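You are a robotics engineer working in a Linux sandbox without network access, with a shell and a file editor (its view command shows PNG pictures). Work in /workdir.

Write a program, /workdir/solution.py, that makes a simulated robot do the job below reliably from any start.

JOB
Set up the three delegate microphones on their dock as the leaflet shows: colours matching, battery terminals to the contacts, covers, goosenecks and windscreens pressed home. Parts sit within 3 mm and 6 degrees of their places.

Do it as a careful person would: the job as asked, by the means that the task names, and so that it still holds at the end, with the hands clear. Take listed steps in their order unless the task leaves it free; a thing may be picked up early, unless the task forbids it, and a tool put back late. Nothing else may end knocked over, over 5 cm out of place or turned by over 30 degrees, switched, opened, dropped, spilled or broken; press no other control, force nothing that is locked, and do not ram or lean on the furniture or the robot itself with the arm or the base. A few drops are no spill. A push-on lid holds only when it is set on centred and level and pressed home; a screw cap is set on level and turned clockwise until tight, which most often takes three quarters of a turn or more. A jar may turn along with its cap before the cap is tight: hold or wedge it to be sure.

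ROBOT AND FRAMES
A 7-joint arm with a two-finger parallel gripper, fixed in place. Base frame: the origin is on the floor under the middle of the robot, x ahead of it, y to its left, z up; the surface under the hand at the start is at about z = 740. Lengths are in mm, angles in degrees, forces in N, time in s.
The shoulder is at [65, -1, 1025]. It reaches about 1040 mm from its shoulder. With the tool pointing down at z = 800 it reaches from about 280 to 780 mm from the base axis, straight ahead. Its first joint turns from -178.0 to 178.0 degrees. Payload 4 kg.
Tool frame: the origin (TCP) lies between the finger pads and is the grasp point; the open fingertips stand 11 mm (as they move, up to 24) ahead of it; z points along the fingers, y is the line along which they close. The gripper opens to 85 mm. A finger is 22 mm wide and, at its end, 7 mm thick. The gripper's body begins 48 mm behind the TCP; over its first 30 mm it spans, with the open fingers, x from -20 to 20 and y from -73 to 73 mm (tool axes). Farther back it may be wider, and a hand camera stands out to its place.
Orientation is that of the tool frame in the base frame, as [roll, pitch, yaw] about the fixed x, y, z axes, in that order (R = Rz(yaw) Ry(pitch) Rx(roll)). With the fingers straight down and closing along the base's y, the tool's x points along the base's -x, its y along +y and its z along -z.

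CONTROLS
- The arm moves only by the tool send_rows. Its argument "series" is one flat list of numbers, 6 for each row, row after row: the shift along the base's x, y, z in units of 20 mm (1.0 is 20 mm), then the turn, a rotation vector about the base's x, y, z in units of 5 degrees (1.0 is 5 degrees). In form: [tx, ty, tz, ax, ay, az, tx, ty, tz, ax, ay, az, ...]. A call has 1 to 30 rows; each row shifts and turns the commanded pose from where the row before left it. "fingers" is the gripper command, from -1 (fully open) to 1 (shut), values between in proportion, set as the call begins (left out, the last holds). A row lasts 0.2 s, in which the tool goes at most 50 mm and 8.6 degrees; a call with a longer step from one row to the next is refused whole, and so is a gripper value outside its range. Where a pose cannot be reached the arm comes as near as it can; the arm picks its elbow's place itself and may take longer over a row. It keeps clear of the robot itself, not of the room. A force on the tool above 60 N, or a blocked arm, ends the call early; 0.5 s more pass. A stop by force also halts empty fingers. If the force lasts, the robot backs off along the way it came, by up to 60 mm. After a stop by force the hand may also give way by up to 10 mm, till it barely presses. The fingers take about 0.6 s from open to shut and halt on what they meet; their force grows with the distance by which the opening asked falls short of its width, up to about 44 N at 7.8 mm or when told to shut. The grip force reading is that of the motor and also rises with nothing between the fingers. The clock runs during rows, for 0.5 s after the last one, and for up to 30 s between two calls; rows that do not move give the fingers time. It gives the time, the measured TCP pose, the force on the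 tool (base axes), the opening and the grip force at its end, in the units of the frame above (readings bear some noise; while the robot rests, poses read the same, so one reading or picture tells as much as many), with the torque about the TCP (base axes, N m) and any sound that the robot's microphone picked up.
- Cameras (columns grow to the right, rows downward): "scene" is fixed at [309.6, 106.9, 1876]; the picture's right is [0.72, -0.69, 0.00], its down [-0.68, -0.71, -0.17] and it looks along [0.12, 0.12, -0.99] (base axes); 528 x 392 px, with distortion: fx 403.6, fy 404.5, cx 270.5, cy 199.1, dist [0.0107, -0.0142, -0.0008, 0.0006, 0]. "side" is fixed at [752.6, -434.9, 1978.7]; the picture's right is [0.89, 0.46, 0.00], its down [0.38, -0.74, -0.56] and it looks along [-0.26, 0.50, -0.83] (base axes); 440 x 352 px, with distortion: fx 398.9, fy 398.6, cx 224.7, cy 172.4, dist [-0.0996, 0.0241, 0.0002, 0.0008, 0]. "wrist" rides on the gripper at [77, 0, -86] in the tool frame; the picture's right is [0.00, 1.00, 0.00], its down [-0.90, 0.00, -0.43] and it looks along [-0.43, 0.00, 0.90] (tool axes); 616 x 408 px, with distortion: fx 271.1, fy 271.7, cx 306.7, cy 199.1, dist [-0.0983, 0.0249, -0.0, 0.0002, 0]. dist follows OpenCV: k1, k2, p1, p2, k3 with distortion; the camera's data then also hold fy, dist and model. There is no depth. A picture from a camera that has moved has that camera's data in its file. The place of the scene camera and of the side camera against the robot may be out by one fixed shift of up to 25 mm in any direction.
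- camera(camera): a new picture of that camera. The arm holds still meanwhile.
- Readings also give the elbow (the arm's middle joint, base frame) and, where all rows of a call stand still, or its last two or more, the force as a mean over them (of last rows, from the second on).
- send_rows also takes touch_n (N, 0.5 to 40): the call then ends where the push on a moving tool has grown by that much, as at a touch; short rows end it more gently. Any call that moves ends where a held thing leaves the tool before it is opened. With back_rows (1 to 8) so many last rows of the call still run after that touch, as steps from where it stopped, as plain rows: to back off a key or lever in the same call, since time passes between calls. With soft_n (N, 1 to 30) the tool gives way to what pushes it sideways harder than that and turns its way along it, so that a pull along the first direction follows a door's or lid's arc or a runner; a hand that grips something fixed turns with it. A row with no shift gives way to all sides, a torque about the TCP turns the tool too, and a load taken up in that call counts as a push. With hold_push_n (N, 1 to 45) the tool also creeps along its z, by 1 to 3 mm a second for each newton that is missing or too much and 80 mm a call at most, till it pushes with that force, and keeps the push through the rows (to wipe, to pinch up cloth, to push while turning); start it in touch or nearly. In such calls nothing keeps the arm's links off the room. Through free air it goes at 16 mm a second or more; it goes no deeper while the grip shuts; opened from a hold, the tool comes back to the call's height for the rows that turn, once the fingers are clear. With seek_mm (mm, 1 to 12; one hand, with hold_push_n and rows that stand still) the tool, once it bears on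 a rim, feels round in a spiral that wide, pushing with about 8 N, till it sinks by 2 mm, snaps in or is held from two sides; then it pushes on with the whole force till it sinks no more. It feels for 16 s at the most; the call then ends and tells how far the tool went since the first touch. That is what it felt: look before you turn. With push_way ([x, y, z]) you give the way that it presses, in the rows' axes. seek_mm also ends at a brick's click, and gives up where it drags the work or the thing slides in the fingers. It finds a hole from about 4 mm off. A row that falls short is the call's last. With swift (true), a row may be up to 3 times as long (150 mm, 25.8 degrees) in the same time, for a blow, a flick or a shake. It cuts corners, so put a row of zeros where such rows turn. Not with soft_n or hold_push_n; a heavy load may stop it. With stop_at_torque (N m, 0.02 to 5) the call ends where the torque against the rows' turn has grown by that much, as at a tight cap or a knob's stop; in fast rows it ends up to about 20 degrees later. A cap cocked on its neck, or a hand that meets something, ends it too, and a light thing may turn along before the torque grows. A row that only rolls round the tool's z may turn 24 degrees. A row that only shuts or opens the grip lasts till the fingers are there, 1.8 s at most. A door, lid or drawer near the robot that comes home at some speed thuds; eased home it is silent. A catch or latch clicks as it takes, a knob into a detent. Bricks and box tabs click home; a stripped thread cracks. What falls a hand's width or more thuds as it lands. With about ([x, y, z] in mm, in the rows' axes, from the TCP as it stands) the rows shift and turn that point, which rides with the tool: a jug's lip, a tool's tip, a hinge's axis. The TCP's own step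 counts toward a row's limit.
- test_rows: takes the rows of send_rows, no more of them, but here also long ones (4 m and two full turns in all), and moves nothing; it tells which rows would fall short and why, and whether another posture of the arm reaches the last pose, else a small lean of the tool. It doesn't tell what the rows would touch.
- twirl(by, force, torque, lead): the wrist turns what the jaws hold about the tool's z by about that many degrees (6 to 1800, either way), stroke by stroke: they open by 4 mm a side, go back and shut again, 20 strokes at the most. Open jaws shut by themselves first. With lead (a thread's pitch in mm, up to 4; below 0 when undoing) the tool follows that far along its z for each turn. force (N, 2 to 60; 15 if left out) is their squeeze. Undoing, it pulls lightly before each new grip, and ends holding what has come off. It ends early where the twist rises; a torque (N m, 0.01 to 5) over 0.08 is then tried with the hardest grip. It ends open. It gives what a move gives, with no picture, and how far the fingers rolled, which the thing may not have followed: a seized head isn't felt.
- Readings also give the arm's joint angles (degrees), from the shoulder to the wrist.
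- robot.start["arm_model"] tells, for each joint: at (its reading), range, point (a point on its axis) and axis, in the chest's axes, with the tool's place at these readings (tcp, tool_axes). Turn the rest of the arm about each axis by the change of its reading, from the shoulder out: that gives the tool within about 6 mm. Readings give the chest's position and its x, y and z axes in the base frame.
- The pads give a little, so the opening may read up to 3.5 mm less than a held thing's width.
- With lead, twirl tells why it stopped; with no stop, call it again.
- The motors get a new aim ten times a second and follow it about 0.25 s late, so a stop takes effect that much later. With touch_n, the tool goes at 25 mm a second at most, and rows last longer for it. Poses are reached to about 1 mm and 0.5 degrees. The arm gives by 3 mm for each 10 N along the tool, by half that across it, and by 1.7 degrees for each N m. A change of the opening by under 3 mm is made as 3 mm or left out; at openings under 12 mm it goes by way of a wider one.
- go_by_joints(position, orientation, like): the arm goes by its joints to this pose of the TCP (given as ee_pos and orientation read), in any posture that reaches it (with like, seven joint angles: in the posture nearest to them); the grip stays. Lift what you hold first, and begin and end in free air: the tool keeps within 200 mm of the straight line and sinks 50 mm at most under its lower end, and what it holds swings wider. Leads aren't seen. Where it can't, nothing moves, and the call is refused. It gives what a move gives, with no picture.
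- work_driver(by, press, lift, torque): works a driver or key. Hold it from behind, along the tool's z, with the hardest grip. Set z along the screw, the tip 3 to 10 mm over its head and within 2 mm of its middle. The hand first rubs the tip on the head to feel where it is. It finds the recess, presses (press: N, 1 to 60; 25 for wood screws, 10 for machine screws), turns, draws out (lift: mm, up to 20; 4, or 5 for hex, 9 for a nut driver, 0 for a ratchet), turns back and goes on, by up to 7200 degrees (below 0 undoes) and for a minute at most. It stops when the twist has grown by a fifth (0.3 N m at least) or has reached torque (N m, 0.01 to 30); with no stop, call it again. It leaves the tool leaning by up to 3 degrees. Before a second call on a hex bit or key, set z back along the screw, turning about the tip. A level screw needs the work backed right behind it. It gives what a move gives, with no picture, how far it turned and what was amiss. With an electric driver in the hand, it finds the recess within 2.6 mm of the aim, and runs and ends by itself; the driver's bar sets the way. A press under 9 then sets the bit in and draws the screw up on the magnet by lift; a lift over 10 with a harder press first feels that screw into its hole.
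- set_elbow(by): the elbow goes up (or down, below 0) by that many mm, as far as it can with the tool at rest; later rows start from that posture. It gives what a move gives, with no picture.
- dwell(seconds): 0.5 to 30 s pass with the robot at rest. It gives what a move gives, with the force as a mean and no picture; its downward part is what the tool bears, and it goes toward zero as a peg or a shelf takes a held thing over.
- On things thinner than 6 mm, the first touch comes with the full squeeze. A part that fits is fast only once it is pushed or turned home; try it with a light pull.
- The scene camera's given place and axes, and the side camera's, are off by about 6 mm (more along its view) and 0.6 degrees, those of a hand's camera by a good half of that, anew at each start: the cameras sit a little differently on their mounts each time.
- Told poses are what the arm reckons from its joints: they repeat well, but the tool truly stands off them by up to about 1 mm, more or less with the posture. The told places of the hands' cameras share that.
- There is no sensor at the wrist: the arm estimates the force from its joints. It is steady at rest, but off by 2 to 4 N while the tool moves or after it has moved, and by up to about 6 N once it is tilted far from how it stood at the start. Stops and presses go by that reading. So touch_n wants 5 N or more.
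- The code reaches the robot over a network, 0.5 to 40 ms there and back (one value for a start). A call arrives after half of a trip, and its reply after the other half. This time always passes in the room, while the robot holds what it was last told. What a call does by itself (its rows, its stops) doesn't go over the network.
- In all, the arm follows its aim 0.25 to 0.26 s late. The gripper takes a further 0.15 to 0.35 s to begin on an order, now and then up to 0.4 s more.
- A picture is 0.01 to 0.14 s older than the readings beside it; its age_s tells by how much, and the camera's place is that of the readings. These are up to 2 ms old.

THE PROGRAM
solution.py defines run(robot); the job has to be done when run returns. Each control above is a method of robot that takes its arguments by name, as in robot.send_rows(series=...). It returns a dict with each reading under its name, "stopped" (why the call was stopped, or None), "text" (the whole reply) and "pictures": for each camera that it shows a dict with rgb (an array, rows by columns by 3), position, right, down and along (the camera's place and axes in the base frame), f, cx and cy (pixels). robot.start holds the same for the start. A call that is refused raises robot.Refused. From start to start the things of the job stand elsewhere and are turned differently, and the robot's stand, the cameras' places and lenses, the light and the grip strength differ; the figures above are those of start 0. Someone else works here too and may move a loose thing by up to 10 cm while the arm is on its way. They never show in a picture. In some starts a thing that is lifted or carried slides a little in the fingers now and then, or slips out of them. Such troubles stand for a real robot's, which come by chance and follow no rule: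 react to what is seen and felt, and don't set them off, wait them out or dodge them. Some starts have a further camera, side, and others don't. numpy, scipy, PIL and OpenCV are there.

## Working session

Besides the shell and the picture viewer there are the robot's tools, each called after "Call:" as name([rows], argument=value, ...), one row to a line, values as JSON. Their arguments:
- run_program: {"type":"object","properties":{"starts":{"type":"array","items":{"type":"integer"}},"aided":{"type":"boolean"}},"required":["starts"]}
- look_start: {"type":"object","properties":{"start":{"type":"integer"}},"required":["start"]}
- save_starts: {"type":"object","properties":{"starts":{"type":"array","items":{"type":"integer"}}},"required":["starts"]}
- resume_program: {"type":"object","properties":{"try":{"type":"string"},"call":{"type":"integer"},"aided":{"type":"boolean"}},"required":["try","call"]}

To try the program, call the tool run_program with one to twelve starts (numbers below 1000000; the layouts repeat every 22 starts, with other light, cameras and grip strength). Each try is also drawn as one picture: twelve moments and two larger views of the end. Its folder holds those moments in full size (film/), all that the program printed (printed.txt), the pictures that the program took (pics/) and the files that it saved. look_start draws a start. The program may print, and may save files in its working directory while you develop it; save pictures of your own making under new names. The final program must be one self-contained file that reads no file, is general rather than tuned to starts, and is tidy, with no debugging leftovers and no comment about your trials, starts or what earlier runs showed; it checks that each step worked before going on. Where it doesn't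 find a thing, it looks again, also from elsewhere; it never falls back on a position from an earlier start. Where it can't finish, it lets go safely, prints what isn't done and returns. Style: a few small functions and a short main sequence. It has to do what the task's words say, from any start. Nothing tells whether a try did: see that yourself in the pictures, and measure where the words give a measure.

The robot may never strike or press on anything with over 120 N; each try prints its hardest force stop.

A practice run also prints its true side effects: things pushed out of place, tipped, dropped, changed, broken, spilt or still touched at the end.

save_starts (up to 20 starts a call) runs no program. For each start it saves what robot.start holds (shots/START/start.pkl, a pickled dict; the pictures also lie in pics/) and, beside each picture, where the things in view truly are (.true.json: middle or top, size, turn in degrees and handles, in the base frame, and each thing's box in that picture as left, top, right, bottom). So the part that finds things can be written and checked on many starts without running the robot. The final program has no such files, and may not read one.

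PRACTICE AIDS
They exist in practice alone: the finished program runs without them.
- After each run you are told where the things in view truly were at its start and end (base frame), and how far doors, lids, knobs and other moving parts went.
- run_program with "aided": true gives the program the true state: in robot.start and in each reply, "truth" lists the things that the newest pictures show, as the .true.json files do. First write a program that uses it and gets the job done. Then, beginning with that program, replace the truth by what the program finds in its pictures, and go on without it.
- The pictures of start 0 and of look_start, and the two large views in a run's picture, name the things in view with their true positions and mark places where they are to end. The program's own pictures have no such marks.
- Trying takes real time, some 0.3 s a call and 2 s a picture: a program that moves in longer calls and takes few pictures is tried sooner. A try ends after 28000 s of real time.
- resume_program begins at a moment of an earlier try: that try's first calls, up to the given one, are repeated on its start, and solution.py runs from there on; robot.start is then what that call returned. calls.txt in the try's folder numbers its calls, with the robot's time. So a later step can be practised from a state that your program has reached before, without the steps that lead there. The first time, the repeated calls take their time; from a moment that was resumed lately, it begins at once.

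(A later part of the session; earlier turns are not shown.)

```bash
cd /workdir; cat src/c_vision.py src/d_search.py
```

```text
# ---------------------------------------------------------------- pictures

def paint_maps(rgb):
    """How much each pixel looks like each of PAINTS, from 0 to 1."""
    smooth = cv2.GaussianBlur(rgb, (0, 0), 0.7)
    level = np.log(smooth + 10)
    a, b = level[..., 0] - level[..., 1] + 0.03, level[..., 2] - level[..., 1] + 0.05
    maps = []
    for hue in np.radians(list(HUES.values())):
        along, across = a * np.cos(hue) + b * np.sin(hue), np.abs(b * np.cos(hue) - a * np.sin(hue))
        maps.append(np.clip((along - 1.2 * across - 0.12) / 0.16, 0, 1))
    grey = np.clip((0.4 - np.hypot(a, b)) / 0.2, 0, 1)
    dark, dull = np.clip((110 - smooth.max(2)) / 70, 0, 1), np.clip(1 - np.ptp(smooth, axis=2) / 70, 0, 1)
    maps += [grey * (1 - dark ** 2) * np.clip((b + 0.15) / 0.25, 0, 1), dark, dull, 0 * dark]
    return np.dstack(maps).astype(np.float32)


class View:
    """A wrist picture. `mount` corrects the told place of the camera; it is shared by all views."""
    mount = np.eye(4)

    def __init__(self, picture, tool, opening):
        left, _, right = np.linalg.svd(np.array([picture['right'], picture['down'], picture['along']]).T)
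        self.told = frame(*picture['position'])
        self.told[:3, :3] = left @ right
        self.tool, self.hand = tool, hand_solids(opening)
        self.focal = np.array([picture['f'], picture.get('fy', picture['f'])])
        self.middle = np.array([picture['cx'], picture['cy']])
        self.lens = np.array(picture.get('dist', [0] * 5), float)
        self.rgb = cv2.GaussianBlur(np.float32(picture['rgb']), (0, 0), 0.5)
        self.maps = paint_maps(np.float32(picture['rgb']))
        self.size = np.array(self.rgb.shape[1::-1])

    @property
    def camera(self):
        return self.told @ View.mount

    def pixels(self, points):
        """Where points of the camera frame show; those far out of view come out far off the picture."""
        flat = np.clip(points[..., :2] / np.maximum(points[..., 2:], 1e-3), -3, 3)
        (k1, k2), skew = self.lens[:2], self.lens[3:1:-1]
        r2 = np.sum(flat ** 2, -1, keepdims=True)
        flat = flat * (1 + k1 * r2 + k2 * r2 ** 2 + 2 * (flat @ skew)[..., None]) + r2 * skew
        return flat * self.focal + self.middle

    def project(self, points):
        return self.pixels(apply(inv(self.camera), points))

    def on_level(self, pixels, height):
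        """The points at a given height that show at these pixels."""
        flat = ((np.array(pixels, float) - self.middle) / self.focal).reshape(-1, 1, 2)
        flat = cv2.undistortPoints(flat, np.eye(3), self.lens)[:, 0]
        rays = np.c_[flat, np.ones(len(flat))] @ self.camera[:3, :3].T
        eye = self.camera[:3, 3]
        return eye + rays * (height - eye[2]) / np.minimum(rays[:, 2:], -0.05)

    def contains(self, pixels, border=3):
        return np.all((pixels >= border) & (pixels < self.size - border), -1)

    def paint_at(self, pixels, paints):
        cells = np.clip(np.rint(pixels).astype(int), 0, self.size - 1)
        return self.maps[cells[..., 1], cells[..., 0], paints]

    def hidden(self, points, things):
        """Which points the hand or any of the things keeps from the camera."""
        eye = self.camera[:3, 3]
        result = blocked(eye, points, self.tool, self.hand)
        for thing in things:
            result |= blocked(eye, points, thing.pose, thing.shape.solids)
        return result


def blocked(eye, points, pose, solids):
    """Which of the lines from the eye to the points pass through one of the convex solids."""
    to_local = inv(pose)
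    eye, points = apply(to_local, eye), apply(to_local, points)
    result = np.zeros(len(points), bool)
    for planes in solids:
        start, rate = planes[:, :3] @ eye + planes[:, 3] + 0.4, (points - eye) @ planes[:, :3].T + 1e-9
        crossing = -start / rate
        result |= np.where(rate < 0, crossing, 0).max(1) < np.where(rate > 0, crossing, 1).min(1).clip(max=1)
    return result


Outline = namedtuple('Outline', 'points pixels normals paints')


def outline(shape, view, sight, others=None):
    """The edges of a shape as seen at `sight`, its pose in the camera frame; normals point outward.

    With `others`, what they, the hand or the shape itself hide is left out and creases are added.
    """
    eye = inv(sight)[:3, 3]
    points, ways, face1, face2 = shape.edges.transpose(1, 0, 2)
    front1, front2 = (np.sum(face * (eye - points), 1) > 0 for face in (face1, face2))
    rim = front1 != front2
    keep = rim.copy()
    if others is not None:
        keep |= front1 & front2 & (np.sum(face1 * face2, 1) < 0.3)
        keep[keep] = view.contains(view.pixels(apply(sight, points[keep])))
        keep[keep] = ~blocked(eye, shape.probes[keep], np.eye(4), shape.solids)
        keep[keep] = ~view.hidden(apply(view.camera @ sight, points[keep]), others)
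    points = points[keep]
    pixels = view.pixels(apply(sight, points))
    along = view.pixels(apply(sight, points + 0.1 * ways[keep])) - pixels
    normals = along[:, ::-1] * [1, -1] / (norm(along, axis=1)[:, None] + 1e-9)
    outward = view.pixels(apply(sight, points + 0.1 * (face1 + face2)[keep])) - pixels
    normals *= np.sign(np.sum(normals * outward, 1))[:, None]
    return Outline(points, pixels, normals, np.where(rim, shape.paints, PAINTS.index('plain'))[keep])


def contrast(view, line, margin, shifts=np.zeros((1, 2))):
    """How well the paints lie inside an outline and not outside it, for each shift of the outline."""
    pixels = line.pixels + shifts[:, None]
    drop = (view.paint_at(pixels - margin * line.normals, line.paints)
            - view.paint_at(pixels + margin * line.normals, line.paints)) * view.contains(pixels)
    paints = set(line.paints) - {PAINTS.index('plain')}
    return sum(drop[:, line.paints == paint].mean(1) for paint in paints) / max(len(paints), 1) + 0 * shifts[:, 0]


def nearest_edges(view, line, reach):
    """For each outline point, the likeliest edge along its normal: pixel and confidence."""
    offsets = np.arange(-reach - 2, reach + 2.1, 0.5)
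    spots = np.float32(line.pixels[:, None] + offsets[:, None] * line.normals[:, None])
    side = np.float32(line.normals[:, None, ::-1] * [1, -1])
    colours = sum(cv2.remap(view.rgb, spots + k * side, None, cv2.INTER_CUBIC) for k in (-1, 0, 1)) / 3
    slope = norm(colours[:, 4:] - colours[:, :-4], axis=2)[:, 1:-1]
    paint = view.paint_at(spots, line.paints[:, None])
    drop = (paint[:, :-8] - paint[:, 8:]).clip(0, 1)
    before, here, after, offsets = slope[:, :-2], slope[:, 1:-1], slope[:, 2:], offsets[4:-4]
    trust = np.tanh(here / 30) * (0.4 + 0.6 * drop) * ((here >= before) & (here >= after) & (here > 7))
    best = np.arange(len(spots)), np.argmax(trust * np.exp(-(offsets / reach) ** 2), 1)
    fine = 0.25 * (before - after)[best] / np.minimum((before - 2 * here + after)[best], -1e-6)
    return line.pixels + (offsets[best[1]] + fine.clip(-0.5, 0.5))[:, None] * line.normals, trust[best]


def adjust(shape, views, sight, spread, others, reaches):
    """Find the numbers x for which the shape at sight(x, i) lies on the edges of each view i.

    `spread` tells how far each number may be from zero. Also gives the share of the outline that fits.
    """
    x, spread, support = np.zeros(len(spread)), np.array(spread, float), 0.0
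    for reach in reaches:
        lines = [(i, outline(shape, view, sight(x, i), others)) for i, view in enumerate(views)]
        matches = [(i, line, *nearest_edges(views[i], line, reach)) for i, line in lines if len(line.points)]
        if not matches:
            return x, 0.0

        def misses(x):
            return np.concatenate([np.sum((views[i].pixels(apply(sight(x, i), line.points)) - edges) * line.normals, 1)
                                   for i, line, edges, _ in matches])

        trust = np.concatenate([match[3] for match in matches])
        miss = misses(x)
        slopes = np.array([(misses(x + nudge) - miss) / 0.01 for nudge in 0.01 * np.eye(len(x))]).T
        change = np.zeros(len(x))
        for _ in range(4):
            weights = trust / (1 + ((miss + slopes @ change) / (0.35 * reach)) ** 2) ** 2 * (1.5 / reach) ** 2
            change = -np.linalg.solve(slopes.T @ (slopes * weights[:, None]) + np.diag(spread ** -2),
                                      slopes.T @ (weights * miss) + x / spread ** 2)
        x = x + change
        support = np.mean((trust > 0.12) & (np.abs(miss + slopes @ change) < 0.7))
    return x, support


def fit(thing, views, pose, spread, others, axes=None, reaches=(8, 5, 3, 2, 1.5, 1.5)):
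    """The pose near `pose` that suits the views best, and its support.

    `spread` holds the likely shifts and turns about `axes`, by default the base axes at the thing's centre.
    """
    axes = frame(*apply(pose, thing.shape.centre)) if axes is None else axes
    local, cameras = inv(axes) @ pose, [inv(view.camera) @ axes for view in views]
    x, support = adjust(thing.shape, views, lambda x, i: cameras[i] @ motion(x) @ local, spread, others, reaches)
    return axes @ motion(x) @ local, support


# ---------------------------------------------------------------- finding things

FLAT = (10, 10, 0.3, 0.1, 0.1, 10)


def blobs(thing, view, height, others):
    """Places where the thing's most telling piece may lie, each with its strength."""
    size = thing.shape.mark_size * view.focal[0] / max(view.camera[2, 3] - height, 80)
    paint = cv2.resize(view.maps[..., thing.shape.paint], None, fx=0.5, fy=0.5, interpolation=cv2.INTER_AREA)
    strength = cv2.GaussianBlur(paint, (0, 0), 0.16 * size) - cv2.GaussianBlur(paint, (0, 0), 0.4 * size)
    rows, columns = np.nonzero((strength == cv2.dilate(strength, np.ones((7, 7)))) & (strength > 0.08))
    if not len(rows):
        return []
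    places = view.on_level(np.c_[columns, rows] * 2 + 0.5, height)
    alike = [other for other in others if other.kind == 'leaflet' or other.shape.paint == thing.shape.paint]
    free = ~view.hidden(places, alike) & (norm(places - view.camera[:3, 3], axis=1) < 800)
    return list(zip(strength[rows, columns][free], places[free]))


def scan(thing, view, rest, place):
    """Try all headings of a resting pose around a place; gives the two best that are unlike, with scores."""
    shape = thing.shape
    stride = max(1.5, max(3, shape.mark_size / 12) * view.focal[0] / norm(place - view.camera[:3, 3]))
    shifts = stride * np.array(list(itertools.product(range(-5, 6), repeat=2)))
    pixel, start, found = view.project(place), frame(*-apply(rest, shape.mark)) @ rest, []
    for yaw in np.linspace(0, 360, 24 + 2 * int(norm(shape.half) / 4), endpoint=False):
        pose = frame(*place, yaw=yaw) @ start
        line = outline(shape, view, inv(view.camera) @ pose)
        line = Outline(*(part[::len(part) // 90 + 1] for part in line))
        scores = contrast(view, line, stride, shifts)
        shift = view.on_level(pixel + shifts[scores.argmax()], place[2])[0] - place
        found.append((scores.max(), yaw, frame(*shift) @ pose))
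    best = max(found, key=lambda f: f[0])
    rival = max((f for f in found if 100 < abs(f[1] - best[1]) < 260), key=lambda f: f[0])
    return [(score, pose) for score, _, pose in (best, rival)]


def likeness(thing, views, pose, others):
    """How clearly the thing's paints end at its outline; a thing that is barely in view scores low."""
    total, weight = 0, 0.3
    for view in views:
        sight = inv(view.camera) @ pose
        line = outline(thing.shape, view, sight, others)
        share = min(1, len(line.points) / max(len(outline(thing.shape, view, sight).points), 1)) ** 2
        margin = 1.3 + 0.5 * view.focal[0] / max(norm(sight[:3, 3]), 100)
        total, weight = total + share * contrast(view, line, margin)[0], weight + share
    return total / weight


def search(thing, views, others, rests):
    """All poses at which the thing seems to lie, as (score, pose), the likeliest first."""
    guesses, results = [], []
    for rest in rests:
        height = apply(rest, thing.shape.mark)[2]
        seeds = [(*blob, view) for view in views for blob in blobs(thing, view, height, others)]
        tried = []
        for _, place, view in sorted(seeds, key=lambda seed: -seed[0]):
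            if len(tried) < 60 and sum(norm(place - p) < thing.shape.mark_size / 2 for p in tried) < 2:
                tried.append(place)
                guesses += scan(thing, view, rest, place)
    for score, pose in sorted(guesses, key=lambda guess: -guess[0])[:12]:
        if score > 0.2:
            centre = apply(pose, thing.shape.centre)
            near = [view for view in views if view.contains(view.project(centre), -50)]
            pose, support = fit(thing, near, pose, FLAT, others, reaches=np.geomspace(4 + thing.shape.mark_size / 20, 2, 5))
            results.append((likeness(thing, near, pose, others) * (0.6 + 0.4 * support), pose))
    return sorted(results, key=lambda result: -result[0])


def calibrate(dock, views):
    """Work out how the camera sits on the hand, from views of the dock taken all round."""
    axes = frame(*dock.centre)
    local, cameras = inv(axes) @ dock.pose, [inv(view.camera) @ axes for view in views]

    def sight(x, i):
        return inv(motion(x[:6] + x[12 + 6 * i:18 + 6 * i])) @ cameras[i] @ motion(x[6:12]) @ local

    spread = [4, 4, 4, 0.5, 0.5, 0.5, 8, 8, 0.3, 0.02, 0.02, 3] + [0.3, 0.3, 0.3, 0.1, 0.1, 0.1] * len(views)
    x, support = adjust(dock.shape, views, sight, spread, [], (12, 9, 6, 4, 3, 2, 1.5, 1.5))
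    View.mount, dock.pose = View.mount @ motion(x[:6]), axes @ motion(x[6:12]) @ local
    return support


RACK_SEATS = {'gooseneck': frame(y=28, z=14.3), 'plate': frame(y=-35, z=16)}


def seat_in_rack(rack, parts, views):
    """Work out which way round the rack stands and which colour stands in which of its seats."""
    def best_order(pose, kind):
        own = [part for part in parts if part.kind == kind]
        seats = [pose @ frame(x=x) @ RACK_SEATS[kind] for x in (-68, 0, 68)]
        scores = [[likeness(part, views, seat, [rack]) for seat in seats] for part in own]
        order = max(itertools.permutations(range(3)), key=lambda o: sum(s[i] for s, i in zip(scores, o)))
        return [(score[i], part, seats[i]) for score, part, i in zip(scores, own, order)]

    options = [(pose, best_order(pose, 'gooseneck') + best_order(pose, 'plate'))
               for pose in (rack.pose, rack.pose @ frame(yaw=180))]
    rack.pose, seated = max(options, key=lambda option: sum(score for score, _, _ in option[1]))
    for _, part, seat in seated:
        part.pose = seat
    return [score for score, _, _ in seated]
```

```bash
cd /workdir; cat src/e_plan.py; cat dev/off.py; cat dev/t3.py
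```

```text
# ---------------------------------------------------------------- reach and room

SHOULDER, UPPER_ARM, FOREARM, HAND = np.array([60.0, 0.0, 1025.0]), 420.8, 314.4, 309.5
NEAREST, FARTHEST = 252, 728


def forearm_frame(azimuth, radius, height):
    """The frame at the wrist, with z along the forearm, when the elbow is up."""
    span = np.hypot(radius, height)
    bend = np.arccos(np.clip((span ** 2 + FOREARM ** 2 - UPPER_ARM ** 2) / (2 * span * FOREARM), -1, 1))
    pitch = 90 - np.degrees(np.arctan2(height, radius) - bend)
    return frame(*SHOULDER, yaw=azimuth) @ frame(radius, 0, height, pitch=pitch)


def posture(tool):
    """Azimuth, radius and height of the wrist about the shoulder, then the three angles of the wrist."""
    wrist = tool[:3, 3] - HAND * tool[:3, 2] - SHOULDER
    place = heading(wrist), np.hypot(*wrist[:2]), wrist[2]
    turn = forearm_frame(*place)[:3, :3].T @ tool[:3, :3]
    return np.array([*place, heading(turn[:, 2]), angle(turn[:, 2], [0, 0, 1]), heading(turn[2] * [1, -1, 0])])


def tool_at(place):
    """The inverse of posture()."""
    return forearm_frame(*place[:3]) @ frame(pitch=place[4], yaw=place[3]) @ frame(z=HAND, yaw=place[5] + 180)


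def strain(tool):
    """How awkward a tool pose is for the arm; infinite where it is out of reach."""
    _, radius, height, swing, bend, roll = posture(tool)
    span = np.hypot(radius, height)
    if not (NEAREST <= span <= FARTHEST and 8 < bend < 113 and abs(swing) < 140):
        return np.inf
    excess = np.array([(span - 690) / 25, (285 - span) / 20, (25 - bend) / 12, (bend - 98) / 10]).clip(0)
    return excess @ excess + (swing / 110) ** 2 + (roll / 145) ** 6


def within_reach(tool):
    """The pose shifted toward or away from the robot as far as it takes to reach it."""
    azimuth, radius, height = posture(tool)[:3]
    limits = np.sqrt(np.maximum(np.array([NEAREST + 1, FARTHEST - 1]) ** 2 - height ** 2, 0))
    return frame(*apply(frame(yaw=azimuth), [np.clip(radius, *limits) - radius, 0, 0])) @ tool


def hand_balls(opening):
    """The hand, its camera and the wrist as balls (x, y, z, radius) in the tool frame."""
    tip, gap = finger_reach(opening), opening / 2
    finger = [(x, gap + 3.5, tip - back, 3.5) for x in (-8, 0, 8) for back in (3, 9, 15)]
    finger += [(x, gap + radius, tip - back, radius) for x in (-4, 4) for back, radius in ((25, 7), (37, 9), (50, 13))]
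    finger += [(0, 0.55 * gap + 31, -46, 17), (0, 53, -68, 20), (0, 20, -68, 20), (77, 24, -103, 22)]
    trunk = [(0, 0, -100, 40), (50, 0, -120, 25)] + [(0, 0, -back, 48) for back in range(145, 340, 45)]
    return np.array(finger + [(x, -y, z, radius) for x, y, z, radius in finger] + trunk)


def part_balls(part, in_hand):
    """A held part as points along its edges, in the tool frame."""
    points = part.shape.edges[:, 0]
    points = points[np.unique((points / 9).round(), axis=0, return_index=True)[1]]
    return np.c_[apply(in_hand, points), np.ones(len(points))]


def clearance(tools, balls, things, floor=TABLE):
    """The least gap that the balls keep to the things and to the floor level, over all the tool poses."""
    points = np.concatenate([apply(tool, balls[:, :3]) for tool in tools])
    radii = np.tile(balls[:, 3], len(tools))
    gap = min(40, np.min(points[:, 2] - radii) - floor)
    for thing in things:
        near = norm(points - thing.centre, axis=1) - radii < norm(thing.shape.half) + gap
        if near.any():
            planes = thing.shape.bulk @ inv(thing.pose)
            gap = min(gap, np.min((points[near] @ planes[:, :3].T + planes[:, 3]).max(1) - radii[near]))
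    return gap


def line_of(start, end, stride=15):
    """Poses along a straight move, without the first."""
    step = step_between(start, end)
    count = int(max(norm(step[:3]) / stride, norm(step[3:]) / 7.5)) + 1
    return [stepped(start, step * (i + 1) / count) for i in range(count)]


def route(start, goal, roll, balls, things):
    """The lowest clear way: up, round the robot and down. `roll` is the present angle of the last joint."""
    def way(height, bow):
        ends = [within_reach(raised(tool, max(0, height - tool[2, 3]))) for tool in (start, goal)]
        a, b = map(posture, ends)
        a[5] += 360 * round((roll - a[5]) / 360)
        count = int(np.max(np.abs(b - a) / [3, 25, 25, 7, 7, 7]) + abs(bow) / 12) + 1
        corners = [within_reach(raised(start, rise)) for rise in np.arange(0, ends[0][2, 3] - start[2, 3], 25)]
        for share in np.linspace(0, 1, count + 1):
            tool = tool_at(a + share * (b - a))
            tool[2, 3] = ends[0][2, 3] + share * (ends[1][2, 3] - ends[0][2, 3])
            aside = apply(frame(yaw=posture(tool)[0]), [bow * min(1, 5 * share, 5 - 5 * share), 0, 0])
            corners.append(within_reach(frame(*aside) @ tool))
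        corners += [within_reach(raised(goal, rise)) for rise in np.arange(0, ends[1][2, 3] - goal[2, 3], 25)[::-1]]
        return corners + [goal]

    floor, options = TABLE + 35, []
    enough = min(14, clearance([start], balls, things) - 1, clearance([goal], balls, things) - 1)
    for height in np.arange(min(start[2, 3], goal[2, 3]), 1260, 25):
        for bow in (0, -60, 60):
            corners = way(height, bow)
            poses = [pose for a, b in zip(corners, corners[1:]) for pose in line_of(a, b)]
            afield = [p for p in poses if min(norm((p - end)[:2, 3]) for end in (start, goal)) > 30]
            gap = min(clearance(poses, balls, things), clearance(afield, balls, [], floor) if afield else 40)
            if gap >= enough:
                return corners
            options.append((gap, corners))
    gap, corners = max(options, key=lambda option: option[0])
    if gap < 2:
        raise Trouble('no clear way')
    return corners


# ---------------------------------------------------------------- grasps

# A pinch closes along an axis of the part, about `centre`, with the fingertips `depth` below that.
Pinch = namedtuple('Pinch', 'axis width centre depth')
# A part sits at `seat` on its host, `sink` below the rim; `spins` are the turns about z that look the same.
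Fitting = namedtuple('Fitting', 'host seat sink spins pinches')
ROUND = range(0, 360, 20)
FITTINGS = {
    'unit': Fitting('dock', frame(0, 4.5, 13.5), 9.5, [0], [Pinch(0, 58, (0, 2, 18), 4)]),
    'battery': Fitting('unit', frame(0, 2, 14.2), 21.5, [0], [
        Pinch(0, 26.4, (0, -1, 8.8), 1.5), Pinch(1, 48, (0, 0, 8.8), 5), Pinch(2, 17.6, (0, -1, 8.8), 8)]),
    'cover': Fitting('unit', frame(0, 2, 32), 4, [0, 180], [Pinch(0, 8, (0, 0, 9), 3.8)]),
    'gooseneck': Fitting('unit', frame(0, 52, 21), 16, ROUND, [Pinch(1, 9.7, (0, 0, 153), 10.5)]),
    'windscreen': Fitting('gooseneck', frame(z=141), 24, ROUND, [
        Pinch(1, 26, (0, 0, 16), 10.5), Pinch(2, 37, (0, 0, 18.5), 9)]),
    'plate': Fitting('unit', frame(0, -60.2, 22.2), 13.5, [0, 180], [Pinch(1, 3, (0, 0, 32), 12)]),
}
Grasp = namedtuple('Grasp', 'cost pinch opening tool in_hand')


def spun(part, pose):
    """The poses that a round part may be said to have; when it lies, its y axis is level."""
    if FITTINGS[part.kind].spins is not ROUND:
        return [pose]
    if abs(pose[2, 2]) > 0.9:
        return [pose @ frame(yaw=spin) for spin in ROUND[:len(ROUND) // 2]]
    return [pose @ frame(yaw=heading(-pose[2, :2]))]


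def squared(in_hand, pinch):
    """The pose in the hand once the closing pads have lined the part up and centred it."""
    axis = in_hand[:3, pinch.axis] * np.sign(in_hand[1, pinch.axis])
    centre = apply(in_hand, pinch.centre)
    turn = np.degrees(np.cross(axis, [0, 1, 0]))
    return stepped(frame(*centre), [0, -centre[1], 0, *turn]) @ frame(*-centre) @ in_hand


def grasps(part, pose, things, leans):
    """All ways to take the part at a pose that are within reach and leave room for the fingers."""
    for number, pinch in enumerate(FITTINGS[part.kind].pinches):
        for own, flip in itertools.product(spun(part, pose), (1, -1)):
            across = flip * own[:3, pinch.axis]
            if abs(across[2]) > 0.5:
                continue
            base = frame(*apply(own, pinch.centre), roll=180 - np.degrees(np.arcsin(across[2])),
                         yaw=heading(across) + 90)
            for tilt, lean in itertools.product((0, 10, -10, 20, -20, 32, -32, 45, -45), leans):
                ahead = (pinch.depth - 11 * abs(np.sin(np.radians(tilt)))) / np.cos(np.radians(tilt))
                tool = base @ frame(roll=lean, pitch=tilt) @ frame(z=ahead - finger_reach(pinch.width))
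                cost = strain(tool) + number + abs(tilt) / 20 + abs(lean) / 4
                if cost == np.inf or ahead < -2:
                    continue
                way = line_of(tool, approach(tool)) + [tool]
                for play in (20, 10):
                    opening = min(85, pinch.width + play)
                    gap = clearance(way, hand_balls(opening), things, -np.inf)
                    if gap > 2.5 and clearance([tool], hand_balls(pinch.width), []) > 0.8:
                        cost += max(0, 12 - gap) / 6 + (20 - play) / 10
                        yield Grasp(cost, pinch, opening, tool, squared(inv(tool) @ own, pinch))
                        break


def approach(tool):
    """Where the hand waits and looks before it goes down to a grasp."""
    return within_reach(raised(tool @ frame(z=-20), 45))
# offline helpers: load the program's parts and saved pictures
import glob,pickle,sys,time
exec(''.join(open(f).read() for f in sorted(glob.glob('/workdir/src/*.py'))))
MT=np.eye(4); MT[:3,:3]=np.array([[0,1,0],[-.9023,0,-.4311],[-.4311,0,.9023]]).T; MT[:3,3]=[76.9,0,-86.7]
def load(path,w=85):
    d=pickle.load(open(path,'rb')); st=d['st']
    v=View(d,None,st.get('gripper_width',w)); v.tool=frame(*st['ee_pos'],*st['orientation']) if 'ee_pos' in st else v.told@inv(MT); v.raw=d['rgb']; v.st=st; return v
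def L(run,name,w=85): return load(glob.glob(f'/workdir/runs/{run}/x_{name}.pkl')[0],w)
def draw(v,items,others=(),sc=3,crop=None,hand=False,text=''):
    im=cv2.resize(v.raw[...,::-1],None,fx=sc,fy=sc,interpolation=cv2.INTER_CUBIC)
    allp=[]
    for th,pose in items:
        line=outline(th.shape,v,inv(v.camera)@pose,[o for o in others if o is not th])
        for p,pa in zip(line.pixels,line.paints):
            q=np.round((p+.5)*sc-.5).astype(int); cv2.circle(im,(int(q[0]),int(q[1])),1 if sc>2 else 0,(0,255,255) if pa<8 else (255,255,0),-1)
        allp.append(line.pixels)
    if hand:
        g=np.mgrid[0:v.size[1]:1,0:v.size[0]:1][::-1].reshape(2,-1).T
        flat=cv2.undistortPoints(((g-v.middle)/v.focal).reshape(-1,1,2),np.eye(3),v.lens)[:,0]
        P=apply(v.camera,np.c_[flat,np.ones(len(flat))]*400)
        m=v.hidden(P,[]).reshape(v.size[1],v.size[0]).astype('u1')
        cs,_=cv2.findContours(cv2.resize(m,None,fx=sc,fy=sc,interpolation=0),cv2.RETR_LIST,cv2.CHAIN_APPROX_NONE); cv2.drawContours(im,cs,-1,(0,0,255),1)
    if crop:
        p=np.concatenate(allp); c=((p.min(0)+p.max(0))/2 if len(p) else v.middle)*sc; c=np.clip(c,crop/2,np.array(im.shape[1::-1])-crop/2).astype(int)
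        im=im[c[1]-crop//2:c[1]+crop//2,c[0]-crop//2:c[0]+crop//2].copy()
    cv2.putText(im,text,(4,14),0,.5,(255,255,255),3); cv2.putText(im,text,(4,14),0,.5,(0,0,0),1)
    return im
def sheet(ims,cols,out='a'):
    h=max(i.shape[0] for i in ims); w=max(i.shape[1] for i in ims)
    ims=[cv2.copyMakeBorder(i,0,h-i.shape[0],0,w-i.shape[1],0) for i in ims]
    while len(ims)%cols: ims.append(np.zeros_like(ims[0]))
    cv2.imwrite(f'/workdir/v/{out}.png',np.vstack([np.hstack(ims[i:i+cols]) for i in range(0,len(ims),cols)]))
def six(T): return np.round(np.r_[T[:3,3],Rotation.from_matrix(T[:3,:3]).as_euler('xyz',degrees=True)],2)
np.set_printoptions(suppress=True,linewidth=200,precision=2)
def ortho(v,T,w,h,s,text=''):
    "rectified picture of the plane z=0 of frame T, w x h mm, s px/mm, with 5 mm ticks"
    g=np.mgrid[0:int(h*s),0:int(w*s)].astype(float); P=np.stack([(g[1]+.5)/s-w/2,h/2-(g[0]+.5)/s,0*g[0]],-1)
    uv=v.project(apply(T,P)).astype('f4'); im=cv2.remap(np.ascontiguousarray(v.raw[...,::-1]),uv,None,cv2.INTER_CUBIC)
    for k in range(-40,41):
        c=(0,0,255) if k==0 else (0,255,255); l=12 if k%2==0 else 6; x=int((w/2+5*k)*s); y=int((h/2+5*k)*s)
        cv2.line(im,(x,0),(x,l),c); cv2.line(im,(0,y),(l,y),c); cv2.line(im,(x,im.shape[0]),(x,im.shape[0]-l),c); cv2.line(im,(im.shape[1],y),(im.shape[1]-l,y),c)
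    cv2.putText(im,text,(14,26),0,.5,(255,255,255),1); return im
exec(open('dev/off.py').read())
cal=pickle.load(open('dev/cal.pkl','rb')); inv_={}
NAME={'unit':'delegate unit','battery':'block battery','cover':'battery cover','gooseneck':'gooseneck','windscreen':'foam windscreen','plate':'name plate'}
starts=[int(a) for a in sys.argv[1:]] or range(22)
for s in starts:
    t0=time.time(); run=f'00[78]_start{s}'; vs=[L(run,f's{i}') for i in range(6)]+[L(run,f'c{i}') for i in range(3)]
    tr=pickle.load(open(glob.glob(f'runs/{run}/truth.pkl')[0],'rb'))
    dock=Thing('dock'); View.mount,dock.pose=cal[s]; known=[dock]; line=f'{s}:'
    def err(th):
        c=[t for t in tr if t['name']==NAME.get(th.kind)]
        if not c: return ''
        t=min(c,key=lambda t:norm(th.centre-t['centre'])); d=norm(th.centre[:2]-t['centre'][:2])
        if th.colour=='blue' and th.kind in('cover','gooseneck','windscreen'): return ''
        yaw=heading(th.pose[:3,2]) if th.kind=='windscreen' else heading(th.pose[:3,0]); m={'cover':180,'gooseneck':1}.get(th.kind,360)
        dy=(yaw-t['yaw']+m/2)%m-m/2
        return '' if d<3 and abs(dy)<5 else '!!%.0f/%.0f'%(d,dy)
    def go(th,rests):
        global line
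        r=search(th,vs,known,rests)
        if not r: line+=f' {th.kind[:2]} NONE'; return
        th.pose=r[0][1]; known.append(th); oth=[x[0] for x in r if norm(apply(x[1],th.shape.centre)-th.centre)>20]; flip=[x[0] for x in r if norm(apply(x[1],th.shape.centre)-th.centre)<20 and norm(step_between(x[1],th.pose)[3:])>30]
        line+=f' {th.kind[:2]}%02.0f/%02.0f'%(r[0][0]*100,100*max(oth+[0]))+('/%02.0f'%(100*max(flip+[0])) if th.kind in('windscreen','unit') else '')+err(th)
    up=[frame(z=TABLE)]
    go(Thing('leaflet'),up); rack=Thing('rack'); go(rack,up)
    parts=[Thing(k,c) for k in RACK_SEATS for c in COLOURS]; sc=seat_in_rack(rack,parts,vs); known+=parts
    line+=' rack '+','.join('%02.0f'%(100*x)+err(p) for x,p in zip(sc,parts))
    for k in('unit','cover','battery','windscreen'):
        for c in COLOURS: go(Thing(k,c),[frame(z=TABLE+13,pitch=90)] if k=='windscreen' else up)
    print(line,'t%.0f'%(time.time()-t0),flush=True)
    pickle.dump([(t.kind,t.colour,t.pose) for t in known],open(f'dev/inv{s}.pkl','wb'))
```

```bash
cd /workdir; cat dev/core0.py; cat dev/e5.py; cat dev/c1.py; ls runs
```

```text
import numpy as np, cv2, pickle, time
from numpy.linalg import inv, norm
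from scipy.spatial.transform import Rotation as Rot
SHOULDER = np.array([60., 0., 1025.]); HAND = 309.5
def frame(x=0, y=0, z=0, roll=0, pitch=0, yaw=0):
    T = np.eye(4); T[:3, :3] = Rot.from_euler('xyz', [roll, pitch, yaw], degrees=True).as_matrix(); T[:3, 3] = x, y, z
    return T
def twist(v):
    T = np.eye(4); T[:3, :3] = Rot.from_rotvec(v[3:], degrees=True).as_matrix(); T[:3, 3] = v[:3]
    return T
def between(A, B):
    return np.r_[B[:3, 3] - A[:3, 3], Rot.from_matrix(B[:3, :3] @ A[:3, :3].T).as_rotvec(degrees=True)]
def moved(T, v):
    M = twist(np.r_[v, 0, 0, 0][:6]); M[:3, :3] = M[:3, :3] @ T[:3, :3]; M[:3, 3] += T[:3, 3]
    return M
def up(T, dz): return moved(T, [0, 0, dz])
def polar(T):
    w = T[:3, 3] - HAND * T[:3, 2] - SHOULDER
    az = np.degrees(np.arctan2(w[1], w[0]))
    L = (frame(yaw=-az) @ T @ frame(roll=180))[:3, :3]
    axis = np.cross([0, 0, 1], L[:, 2]); sw = axis / (norm(axis) + 1e-12) * np.degrees(np.arccos(np.clip(L[2, 2], -1, 1)))
    M = Rot.from_rotvec(-sw, degrees=True).as_matrix() @ L
    return np.array([np.hypot(w[0], w[1]), az, T[2, 3], sw[0], sw[1], np.degrees(np.arctan2(M[1, 0], M[0, 0]))])
def unpolar(c):
    T = frame(yaw=c[1]) @ twist([0, 0, 0, c[3], c[4], 0]) @ frame(roll=180, yaw=c[5])
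    T[:2, 3] = SHOULDER[:2] + c[0] * np.array([np.cos(np.radians(c[1])), np.sin(np.radians(c[1]))]) + HAND * T[:2, 2]; T[2, 3] = c[2]
    return T
def grasp(point, heading, tilt=0, ahead=0, lean=0):
    return frame(*point, roll=180, yaw=heading) @ frame(pitch=tilt) @ frame(roll=lean) @ frame(z=-ahead)
class Arm:
    def __init__(s, robot):
        s.robot = robot; s.state = robot.start; s.aim = s.pose; s.n = 0
    @property
    def pose(s): return frame(*s.state['ee_pos'], *s.state['orientation'])
    def show(s, tag):
        st = s.state
        print(tag, 't', st['t'], 'p', st['ee_pos'], st['orientation'], 'F', st['force'], 'w', st['gripper_width'], st['finger_force'], 'q', np.round(st['joint angles']).astype(int).tolist(), '|', st['stopped'] and st['stopped'][:150], {k: v for k, v in st.items() if k not in KNOWN})
    def rows(s, rows, **kw):
        for i in range(0, len(rows), 30):
            s.state = s.robot.send_rows(series=(np.array(rows[i:i + 30]) / [20, 20, 20, 5, 5, 5]).ravel().tolist(), **kw)
            if s.state['stopped']: break
    def follow(s, poses, **kw):
        rows = []
        for T in poses:
            d = between(s.aim, T); n = int(np.ceil(max(norm(d[:3]) / 40, norm(d[3:]) / 8, .01))); rows += [d / n] * n; s.aim = T
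        s.rows(rows, **kw)
        off = between(s.aim, s.pose)
        s.aim = s.pose if s.state['stopped'] or 'hold_push_n' in kw or norm(off) > 3 else moved(s.aim, off * .2)
    def travel(s, T, z):
        a, b = polar(s.aim), polar(T); a2, b2 = a.copy(), b.copy(); a2[2] = max(a[2], z); b2[2] = max(b[2], z)
        n = int(np.ceil(max(abs(a[1] - b[1]) / 3, abs(a[0] - b[0]) / 30, norm(a[3:] - b[3:]) / 7, 1)))
        s.follow([unpolar(c) for c in np.linspace(a2, b2, n + 1)] + [T])
    def fingers(s, w, n=1):
        s.rows([np.zeros(6)] * n, fingers=float(np.clip(1 - 2 * w / 85, -1, 1)))
    def snap(s, tag, cam='wrist'):
        st = s.robot.camera(camera=cam)
        d = dict(st['pictures'][cam]); d['st'] = {k: v for k, v in st.items() if k != 'pictures'}
        pickle.dump(d, open(f'x_{tag}.pkl', 'wb')); cv2.imwrite(f'x_{tag}.png', d['rgb'][..., ::-1])
KNOWN = {'stopped','text','t','ee_pos','orientation','force','mean force','torque','gripper_width','finger_force','joint angles','elbow',"joints allow a turn about the tool's z of",'chest position','chest axes','pictures','truth','arm_model'}
def run(robot):
    a = Arm(robot); KNOWN.update({'stopped in row %d' % i for i in range(30)})
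    def pick(T, w, tag, close=0, z=900):
        a.fingers(w); a.travel(up(T, 60), z); a.snap(tag + '_pre'); a.follow([T], touch_n=10); a.snap(tag + '_at')
        a.fingers(close); a.show(tag + ' shut'); a.follow([up(a.aim, 50)]); a.snap(tag + '_held')
    def press(tag, fs=(10, 20, 30, 45), **kw):
        for f in fs:
            a.follow([a.aim] * 5, hold_push_n=f, **kw); a.show(f'{tag} push {f}')
            if 'sound' in a.state['text'] or 'click' in a.state['text']: print(a.state['text'])
    dock = frame(505, 51, 740, yaw=-90)
    unit = dock @ frame(-95, 4.5, 13.5)
    G = grasp([0, 2, 12], 90, 0, 19.5)
    pick(frame(539, 264, 740, yaw=89) @ G, 78, 'unit')
    a.travel(up(unit @ G, 30), 850); a.snap('unit_hover'); a.follow([up(unit @ G, -3)], touch_n=10); a.show('unit in')
    a.fingers(75); a.follow([up(a.aim, 90)]); a.snap('unit_done')
    G = grasp([0, 0, 7.5], 90, 0, 24)
    pick(frame(639, 95, 740, yaw=-16) @ G, 45, 'bat')
    goal = unit @ frame(0, 2, 14.5) @ G
    a.travel(up(goal, 35), 850); a.snap('bat_hover'); a.follow([up(goal, -3)], touch_n=8); a.show('bat in')
    if a.pose[2, 3] > 815: press('bat', (8,), seek_mm=3)
    a.fingers(31); a.show('bat open'); a.follow([up(a.aim, 70)]); a.snap('bat_done')
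    a.fingers(0); a.follow([up(goal, 25)]); a.follow([goal], touch_n=8); a.show('bat touch'); a.follow([up(a.aim, 50)])
    G = grasp([0, 0, 5], 90, 0, 24.3)
    pick(frame(370, 480, 740, yaw=-24) @ G, 30, 'cover')
    goal = unit @ frame(0, 2, 32) @ G
    a.travel(up(goal, 25), 850); a.snap('cover_hover'); a.follow([up(goal, -3)], touch_n=6); a.show('cover touch'); a.snap('cover_touch')
    press('cover')
    a.follow([up(a.aim, 4)], touch_n=6); a.show('cover pull')
    a.fingers(25); a.follow([up(a.aim, 70)]); a.snap('cover_done')
    G = grasp([0, 0, 142], -20, 0, 24.3)
    pick(frame(536, -215, 754) @ G, 30, 'goose')
    G = grasp([0, 0, 142], 20, 0, 24.3)
    goal = unit @ frame(0, 52, 36, yaw=90) @ G
    a.travel(up(goal, 15), 1110); a.snap('goose_hover'); a.follow([up(goal, -30)], touch_n=6); a.show('goose touch'); a.snap('goose_touch')
    press('goose')
    top = a.pose[2, 3] - 166.3 + 165
    a.fingers(30); a.follow([up(a.aim, 50)]); a.snap('goose_done')
    # windscreen: origin at the opening, z to the dome
    foam = frame(640, -393, 753, yaw=-61) @ frame(pitch=90) @ frame(z=-18.5)
    T = grasp([640, -393, 753], -61 + 180, 45, 14)
    G = inv(foam) @ T
    a.show('before foam')
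    T = grasp([291, 109, 753], 139 + 180, 45, 10); foam = frame(291, 109, 753, yaw=139) @ frame(pitch=90) @ frame(z=-18.5); G = inv(foam) @ T
    pick(T, 45, 'foam', 21, 1050)
    mic = (unit @ frame(0, 52, 0))[:3, 3]
    goal = frame(mic[0], mic[1], top) @ G
    h = np.degrees(np.arctan2(goal[1, 2], goal[0, 2]))
    goal = frame(mic[0], mic[1], top, yaw=-h + 40) @ G
    a.travel(up(goal, 12), 1020); a.show('foam hover'); a.snap('foam_hover'); a.follow([up(goal, -40)], touch_n=6); a.show('foam touch'); a.snap('foam_touch')
    press('foam', push_way=[0, 0, -1]); a.snap('foam_pressed')
    a.fingers(45); a.follow([a.aim @ frame(z=-50)]); a.snap('foam_done')
    # plate
    G = grasp([0, 0, 30], 0, 0, 24)
    pick(frame(473, -282, 756, yaw=-90) @ G, 20, 'plate', 0, 1020)
    goal = unit @ frame(0, -60, 36) @ G
    a.travel(up(goal, 12), 1020); a.snap('plate_hover'); a.follow([up(goal, -25)], touch_n=6); a.show('plate touch'); a.snap('plate_touch')
    press('plate', (10,), seek_mm=3); press('plate', (20,))
    a.fingers(15); a.follow([up(a.aim, 60)]); a.snap('plate_done')
    # lay the green gooseneck on the table
    G = grasp([0, 0, 150], -30, 45, 10)
    pick(frame(536, -283, 754) @ G, 30, 'goose2', 0, 1020)
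    lying = frame(480, -420, 749.5, yaw=-30) @ frame(pitch=-90) @ frame(yaw=30)
    lying = frame(600, -330, 749.5, yaw=150) @ frame(pitch=90) @ frame(yaw=30 + 180)
    print(np.round(lying @ G, 2))
import sys,glob,pickle,numpy as np,cv2
sys.path.insert(0,'dev')
from meas import *
res={}
for s in range(22):
    d=glob.glob(f'runs/00[78]_start{s}')[0]
    tr=pickle.load(open(d+'/truth.pkl','rb'))
    vs=[View(pickle.load(open(f'{d}/x_{n}.pkl','rb'))) for n in ['s0','s1','s2','s3','s4','s5','c0','c1','c2']]
    def samp(tag,t,p):
        T=Tp(*t['centre'],t['yaw']); P=ap(T,np.array([p],float))
        for v in vs:
            q=ap(np.linalg.inv(v.told),P)
            if q[0,2]<50 or abs(q[0,0]/q[0,2])>1.2: continue
            u=v.px(q)[0]
            if 5<u[0]<610 and 5<u[1]<225:
                res.setdefault(tag,[]).append((s,*v.img[int(u[1]+.5),int(u[0]+.5)]))
    for t in tr:
        n=t['name']
        if n=='charging dock': samp('dock',t,[47,0,12]); samp('table',t,[0,-100,-11])
        if n=='delegate unit': samp('unit',t,[18,42,18])
        if n=='battery cover': samp('cover',t,[15,0,-3])
        if n=='foam windscreen': samp('foam',t,[0,0,3])
        if n=='block battery': samp('band',t,[0,15,9]); samp('bat',t,[0,-20,9])
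        if n=='name plate': samp('wood',t,[34,30,-8])
im=np.full((800,800,3),255,'u1'); cols=[(128,128,128),(0,160,200),(0,0,255),(0,160,0),(255,0,0),(200,0,200),(0,0,0),(0,80,140)]
for g in np.arange(-2,2.1,.5):
    p=int(400+g*200); cv2.line(im,(p,0),(p,800),(225,225,225)); cv2.line(im,(0,p),(800,p),(225,225,225))
for i,(k,v) in enumerate(res.items()):
    v=np.array(v); l=np.log(v[:,1:]+10)
    for a in l: cv2.circle(im,(int(400+200*(a[0]-a[1])),int(400-200*(a[2]-a[1]))),2,cols[i],-1)
    cv2.putText(im,k+' %d..%d'%tuple(np.percentile(v[:,1:].max(1),[1,99])),(10,20+20*i),0,.6,cols[i],1)
cv2.imwrite('v/a.png',im)
003_start5
004_start2
005_start2
006_start2
007_start0
007_start1
007_start10
007_start2
007_start3
007_start4
007_start5
007_start6
007_start7
007_start8
007_start9
008_start11
008_start12
008_start13
008_start14
008_start15
008_start16
008_start17
008_start18
008_start19
008_start20
008_start21
009_start2
010_start2
```

```bash
cd /workdir; (OMP_NUM_THREADS=1 OPENBLAS_NUM_THREADS=1 python dev/t3.py 0 1 2 3 4 5 6 7 8 9 10 > /tmp/a.txt 2>&1 &  OMP_NUM_THREADS=1 OPENBLAS_NUM_THREADS=1 python dev/t3.py 11 12 13 14 15 16 17 18 19 20 21 > /tmp/b.txt 2>&1; wait); cat /tmp/a.txt /tmp/b.txt
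```

```text
Still running in the background as job /tmp/bash_jobs.1000/4c736fa943cb (pid 2752).
```

View /workdir/start0/pics/000_scene.png

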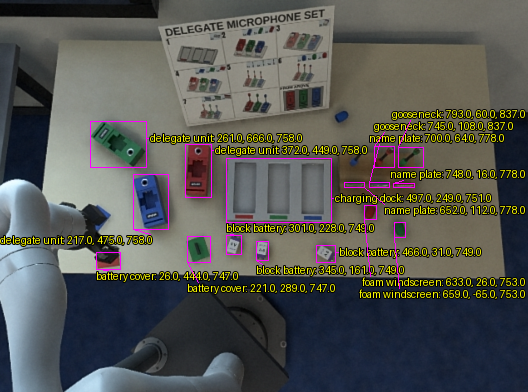

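```bash
sleep 200; cat /tmp/a.txt /tmp/b.txt; ls /tmp/bash_jobs.1000/4c736fa943cb
```

```text
0: le24/06 ra47/27 rack 51,39,49,74,29,21 un65/13/27 un37/06/21 un51/08/21 co65/05 co49/00 co54/03 ba43/43 ba43/38 ba38/21 wi85/27/70!!1/-84 wi73/22/56 wi78/30/71 t53
1: le36/06 ra54/38 rack 59,40!!3/0,56,68!!4/0,36,14 un52/07/22 un44/03/17 un40/07/22 co58/07 co42/07 co45/06 ba40/38 ba38/37 ba37/26 wi83/24/73!!2/65 wi79/21/61 wi72/25/54 t56
2: le36/04 ra56/24 rack 45,42,58,76,44,42!!3/-0 un72/12/24 un53/04/23 un54/10/26 co67/07 co50/07 co69/10 ba55/49 ba49/39!!4/-1 ba39/23 wi87/35/67!!3/72 wi85/29/68 wi70/21/65 t52
3: le35/12 ra55/39 rack 46,44,52,60,45,34 un61/09/26 un44/08/25 un48/07/26 co55/09 co47/00 co58/11 ba48/35 ba35/32 ba32/18!!3/-0 wi87/29/77!!2/75 wi87/25/59 wi87/28/69 t53
4: le46/17 ra58/29 rack 56,52,64,81!!3/-1,83,83 un59/10/25 un41/06/22 un45/09/22 co58/07 co49/00 co56/17 ba48/45 ba45/42!!4/0 ba42/24 wi81/33/63!!2/84 wi75/31/58 wi86/28/59 t60
5: le37/05 ra67/00 rack 58,41,58,79,46,37 un71/16/34 un37/05/23 un60/09/31 co62/07 co56/08 co69/08 ba54/54 ba54/44 ba44/25 wi93/24/68!!1/74 wi89/28/75 wi80/24/62 t48
6: le35/09 ra57/26 rack 56,53,57,56,32,32 un70/06/28 un60/14/28 un54/08/30 co69/08 co59/06 co66/10 ba55/51 ba51/44 ba44/20!!3/0 wi89/28/81!!1/-9 wi92/29/65 wi85/27/60 t54
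7: le46/10 ra42/19 rack 66,55,70,57,78,71 un54/05/22 un45/06/29!!4/0 un37/10/24!!3/-0 co53/13 co52/06 co51/18 ba54/48 ba48/48 ba48/30 wi74/42/59!!2/-80 wi67/49/65 wi75/33/70 t65
8: le34/11 ra63/00 rack 56,49,62,84,64,56 un66/09/26 un53/07/27 un47/09/23 co66/06 co54/05 co65/11 ba48/40 ba40/36 ba36/25 wi75/32/69!!0/84 wi93/22/62 wi90/24/73 t61
9: le50/07 ra58/35 rack 65!!4/-0,60!!4/-0,63,59!!4/-1,58,53 un57/04/26 un50/05/24 un46/08/35!!4/-0 co61/07 co42/00 co60/08 ba45/36 ba36/31 ba31/16 wi59/25/50!!2/72 wi67/32/45!!6/-1 wi65/25/57 t66
10: le45/12 ra67/29 rack 51,49,66,64,53,43 un69/06/29 un47/03/25 un51/08/24 co70/09 co60/07 co69/14 ba51/46!!3/-0 ba46/42 ba42/28 wi85/30/77!!2/84 wi92/29/67 wi86/27/79 t56
11: le47/07 ra52/16 rack 62,55,64,82,64,60 un64/05/24 un58/08/27 un53/07/33 co68/08 co57/02 co62/12 ba57/49 ba49/48 ba48/30!!3/1 wi78/29/68!!1/70 wi90/30/69 wi93/31/81 t60
12: le32/08 ra56/06 rack 72,51!!3/-0,56,74,40,27 un72/06/35 un46/03/24 un55/12/22 co50/04 co53/06 co52/06 ba44/42 ba42/41!!4/2 ba41/26 wi79/49/64!!3/-81 wi74/29/57 wi90/31/75 t51
13: le39/10 ra54/32 rack 52!!4/0,50!!5/0,52,35!!5/-1,47!!4/-1,41!!5/-1 un48/08/31 un41/04/28!!5/-1 un40/07/27!!5/-0 co49/07 co36/06!!3/-1 co52/12 ba37/32!!4/-1 ba37/32!!4/-0 ba37/32!!4/-0 wi67/27/56!!6/93 wi67/20/66!!5/179 wi59/24/46 t56
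14: le45/07 ra60/00 rack 60,51,62,68,76,73 un72/13/27 un51/05/27 un52/08/24 co61/07 co62/06 co66/11 ba60/55 ba55/51 ba51/21 wi92/34/69!!0/-84 wi95/25/68 wi95/33/71 t48
15: le51/05 ra68/00 rack 53,56,60,82,65,65 un66/08/27 un55/18/21 un61/09/28 co65/06 co58/05 co63/09 ba53/50 ba50/48 ba48/20 wi88/26/65!!2/-84 wi84/32/64 wi89/25/81 t53
16: le44/07 ra69/00 rack 60,49,67,86,53,37 un56/06/21 un49/07/20 un41/04/21 co49/06 co50/06 co61/10 ba48/45 ba45/44!!3/-1 ba44/25 wi78/36/72!!1/82 wi84/27/63 wi89/28/71 t50
17: le45/07 ra60/00 rack 62,59,47,80,59,62!!3/0 un65/13/28 un46/09/29 un53/09/26 co62/01 co52/04 co57/09 ba53/48 ba48/48 ba48/23 wi83/38/60!!3/-71 wi83/27/69 wi79/24/64 t56
18: le45/06 ra66/29 rack 61,50,56,84,34,40 un74/10/27 un53/08/23 un48/09/18 co70/08 co59/09 co72/09 ba48/46 ba46/45 ba45/24!!3/1 wi87/40/73!!3/83 wi90/26/72 wi87/25/65 t56
19: le39/06 ra65/00 rack 53,44,53,78,39,31 un63/07/25 un53/15/28 un47/08/24 co63/07 co50/01 co62/08 ba52/47 ba47/43 ba43/17 wi84/41/81!!1/78 wi92/45/72 wi85/30/63 t47
20: le40/05 ra54/22 rack 56,49,62,62,45,41 un60/09/28 un35/21/16 un39/08/18 co60/09 co61/00 co47/06 ba42/41!!3/-1 ba41/40 ba40/28 wi83/27/64!!2/-71 wi69/22/57 wi80/19/73 t57
21: le54/08 ra52/00 rack 63,54,70,89,83,83 un68/08/24 un58/07/26 un51/10/24 co71/04 co57/08 co64/09 ba55/55 ba55/53 ba53/29 wi91/39/75!!0/-76 wi88/35/74 wi91/23/73 t54
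pid
rc
stderr
stdout
waiter
```

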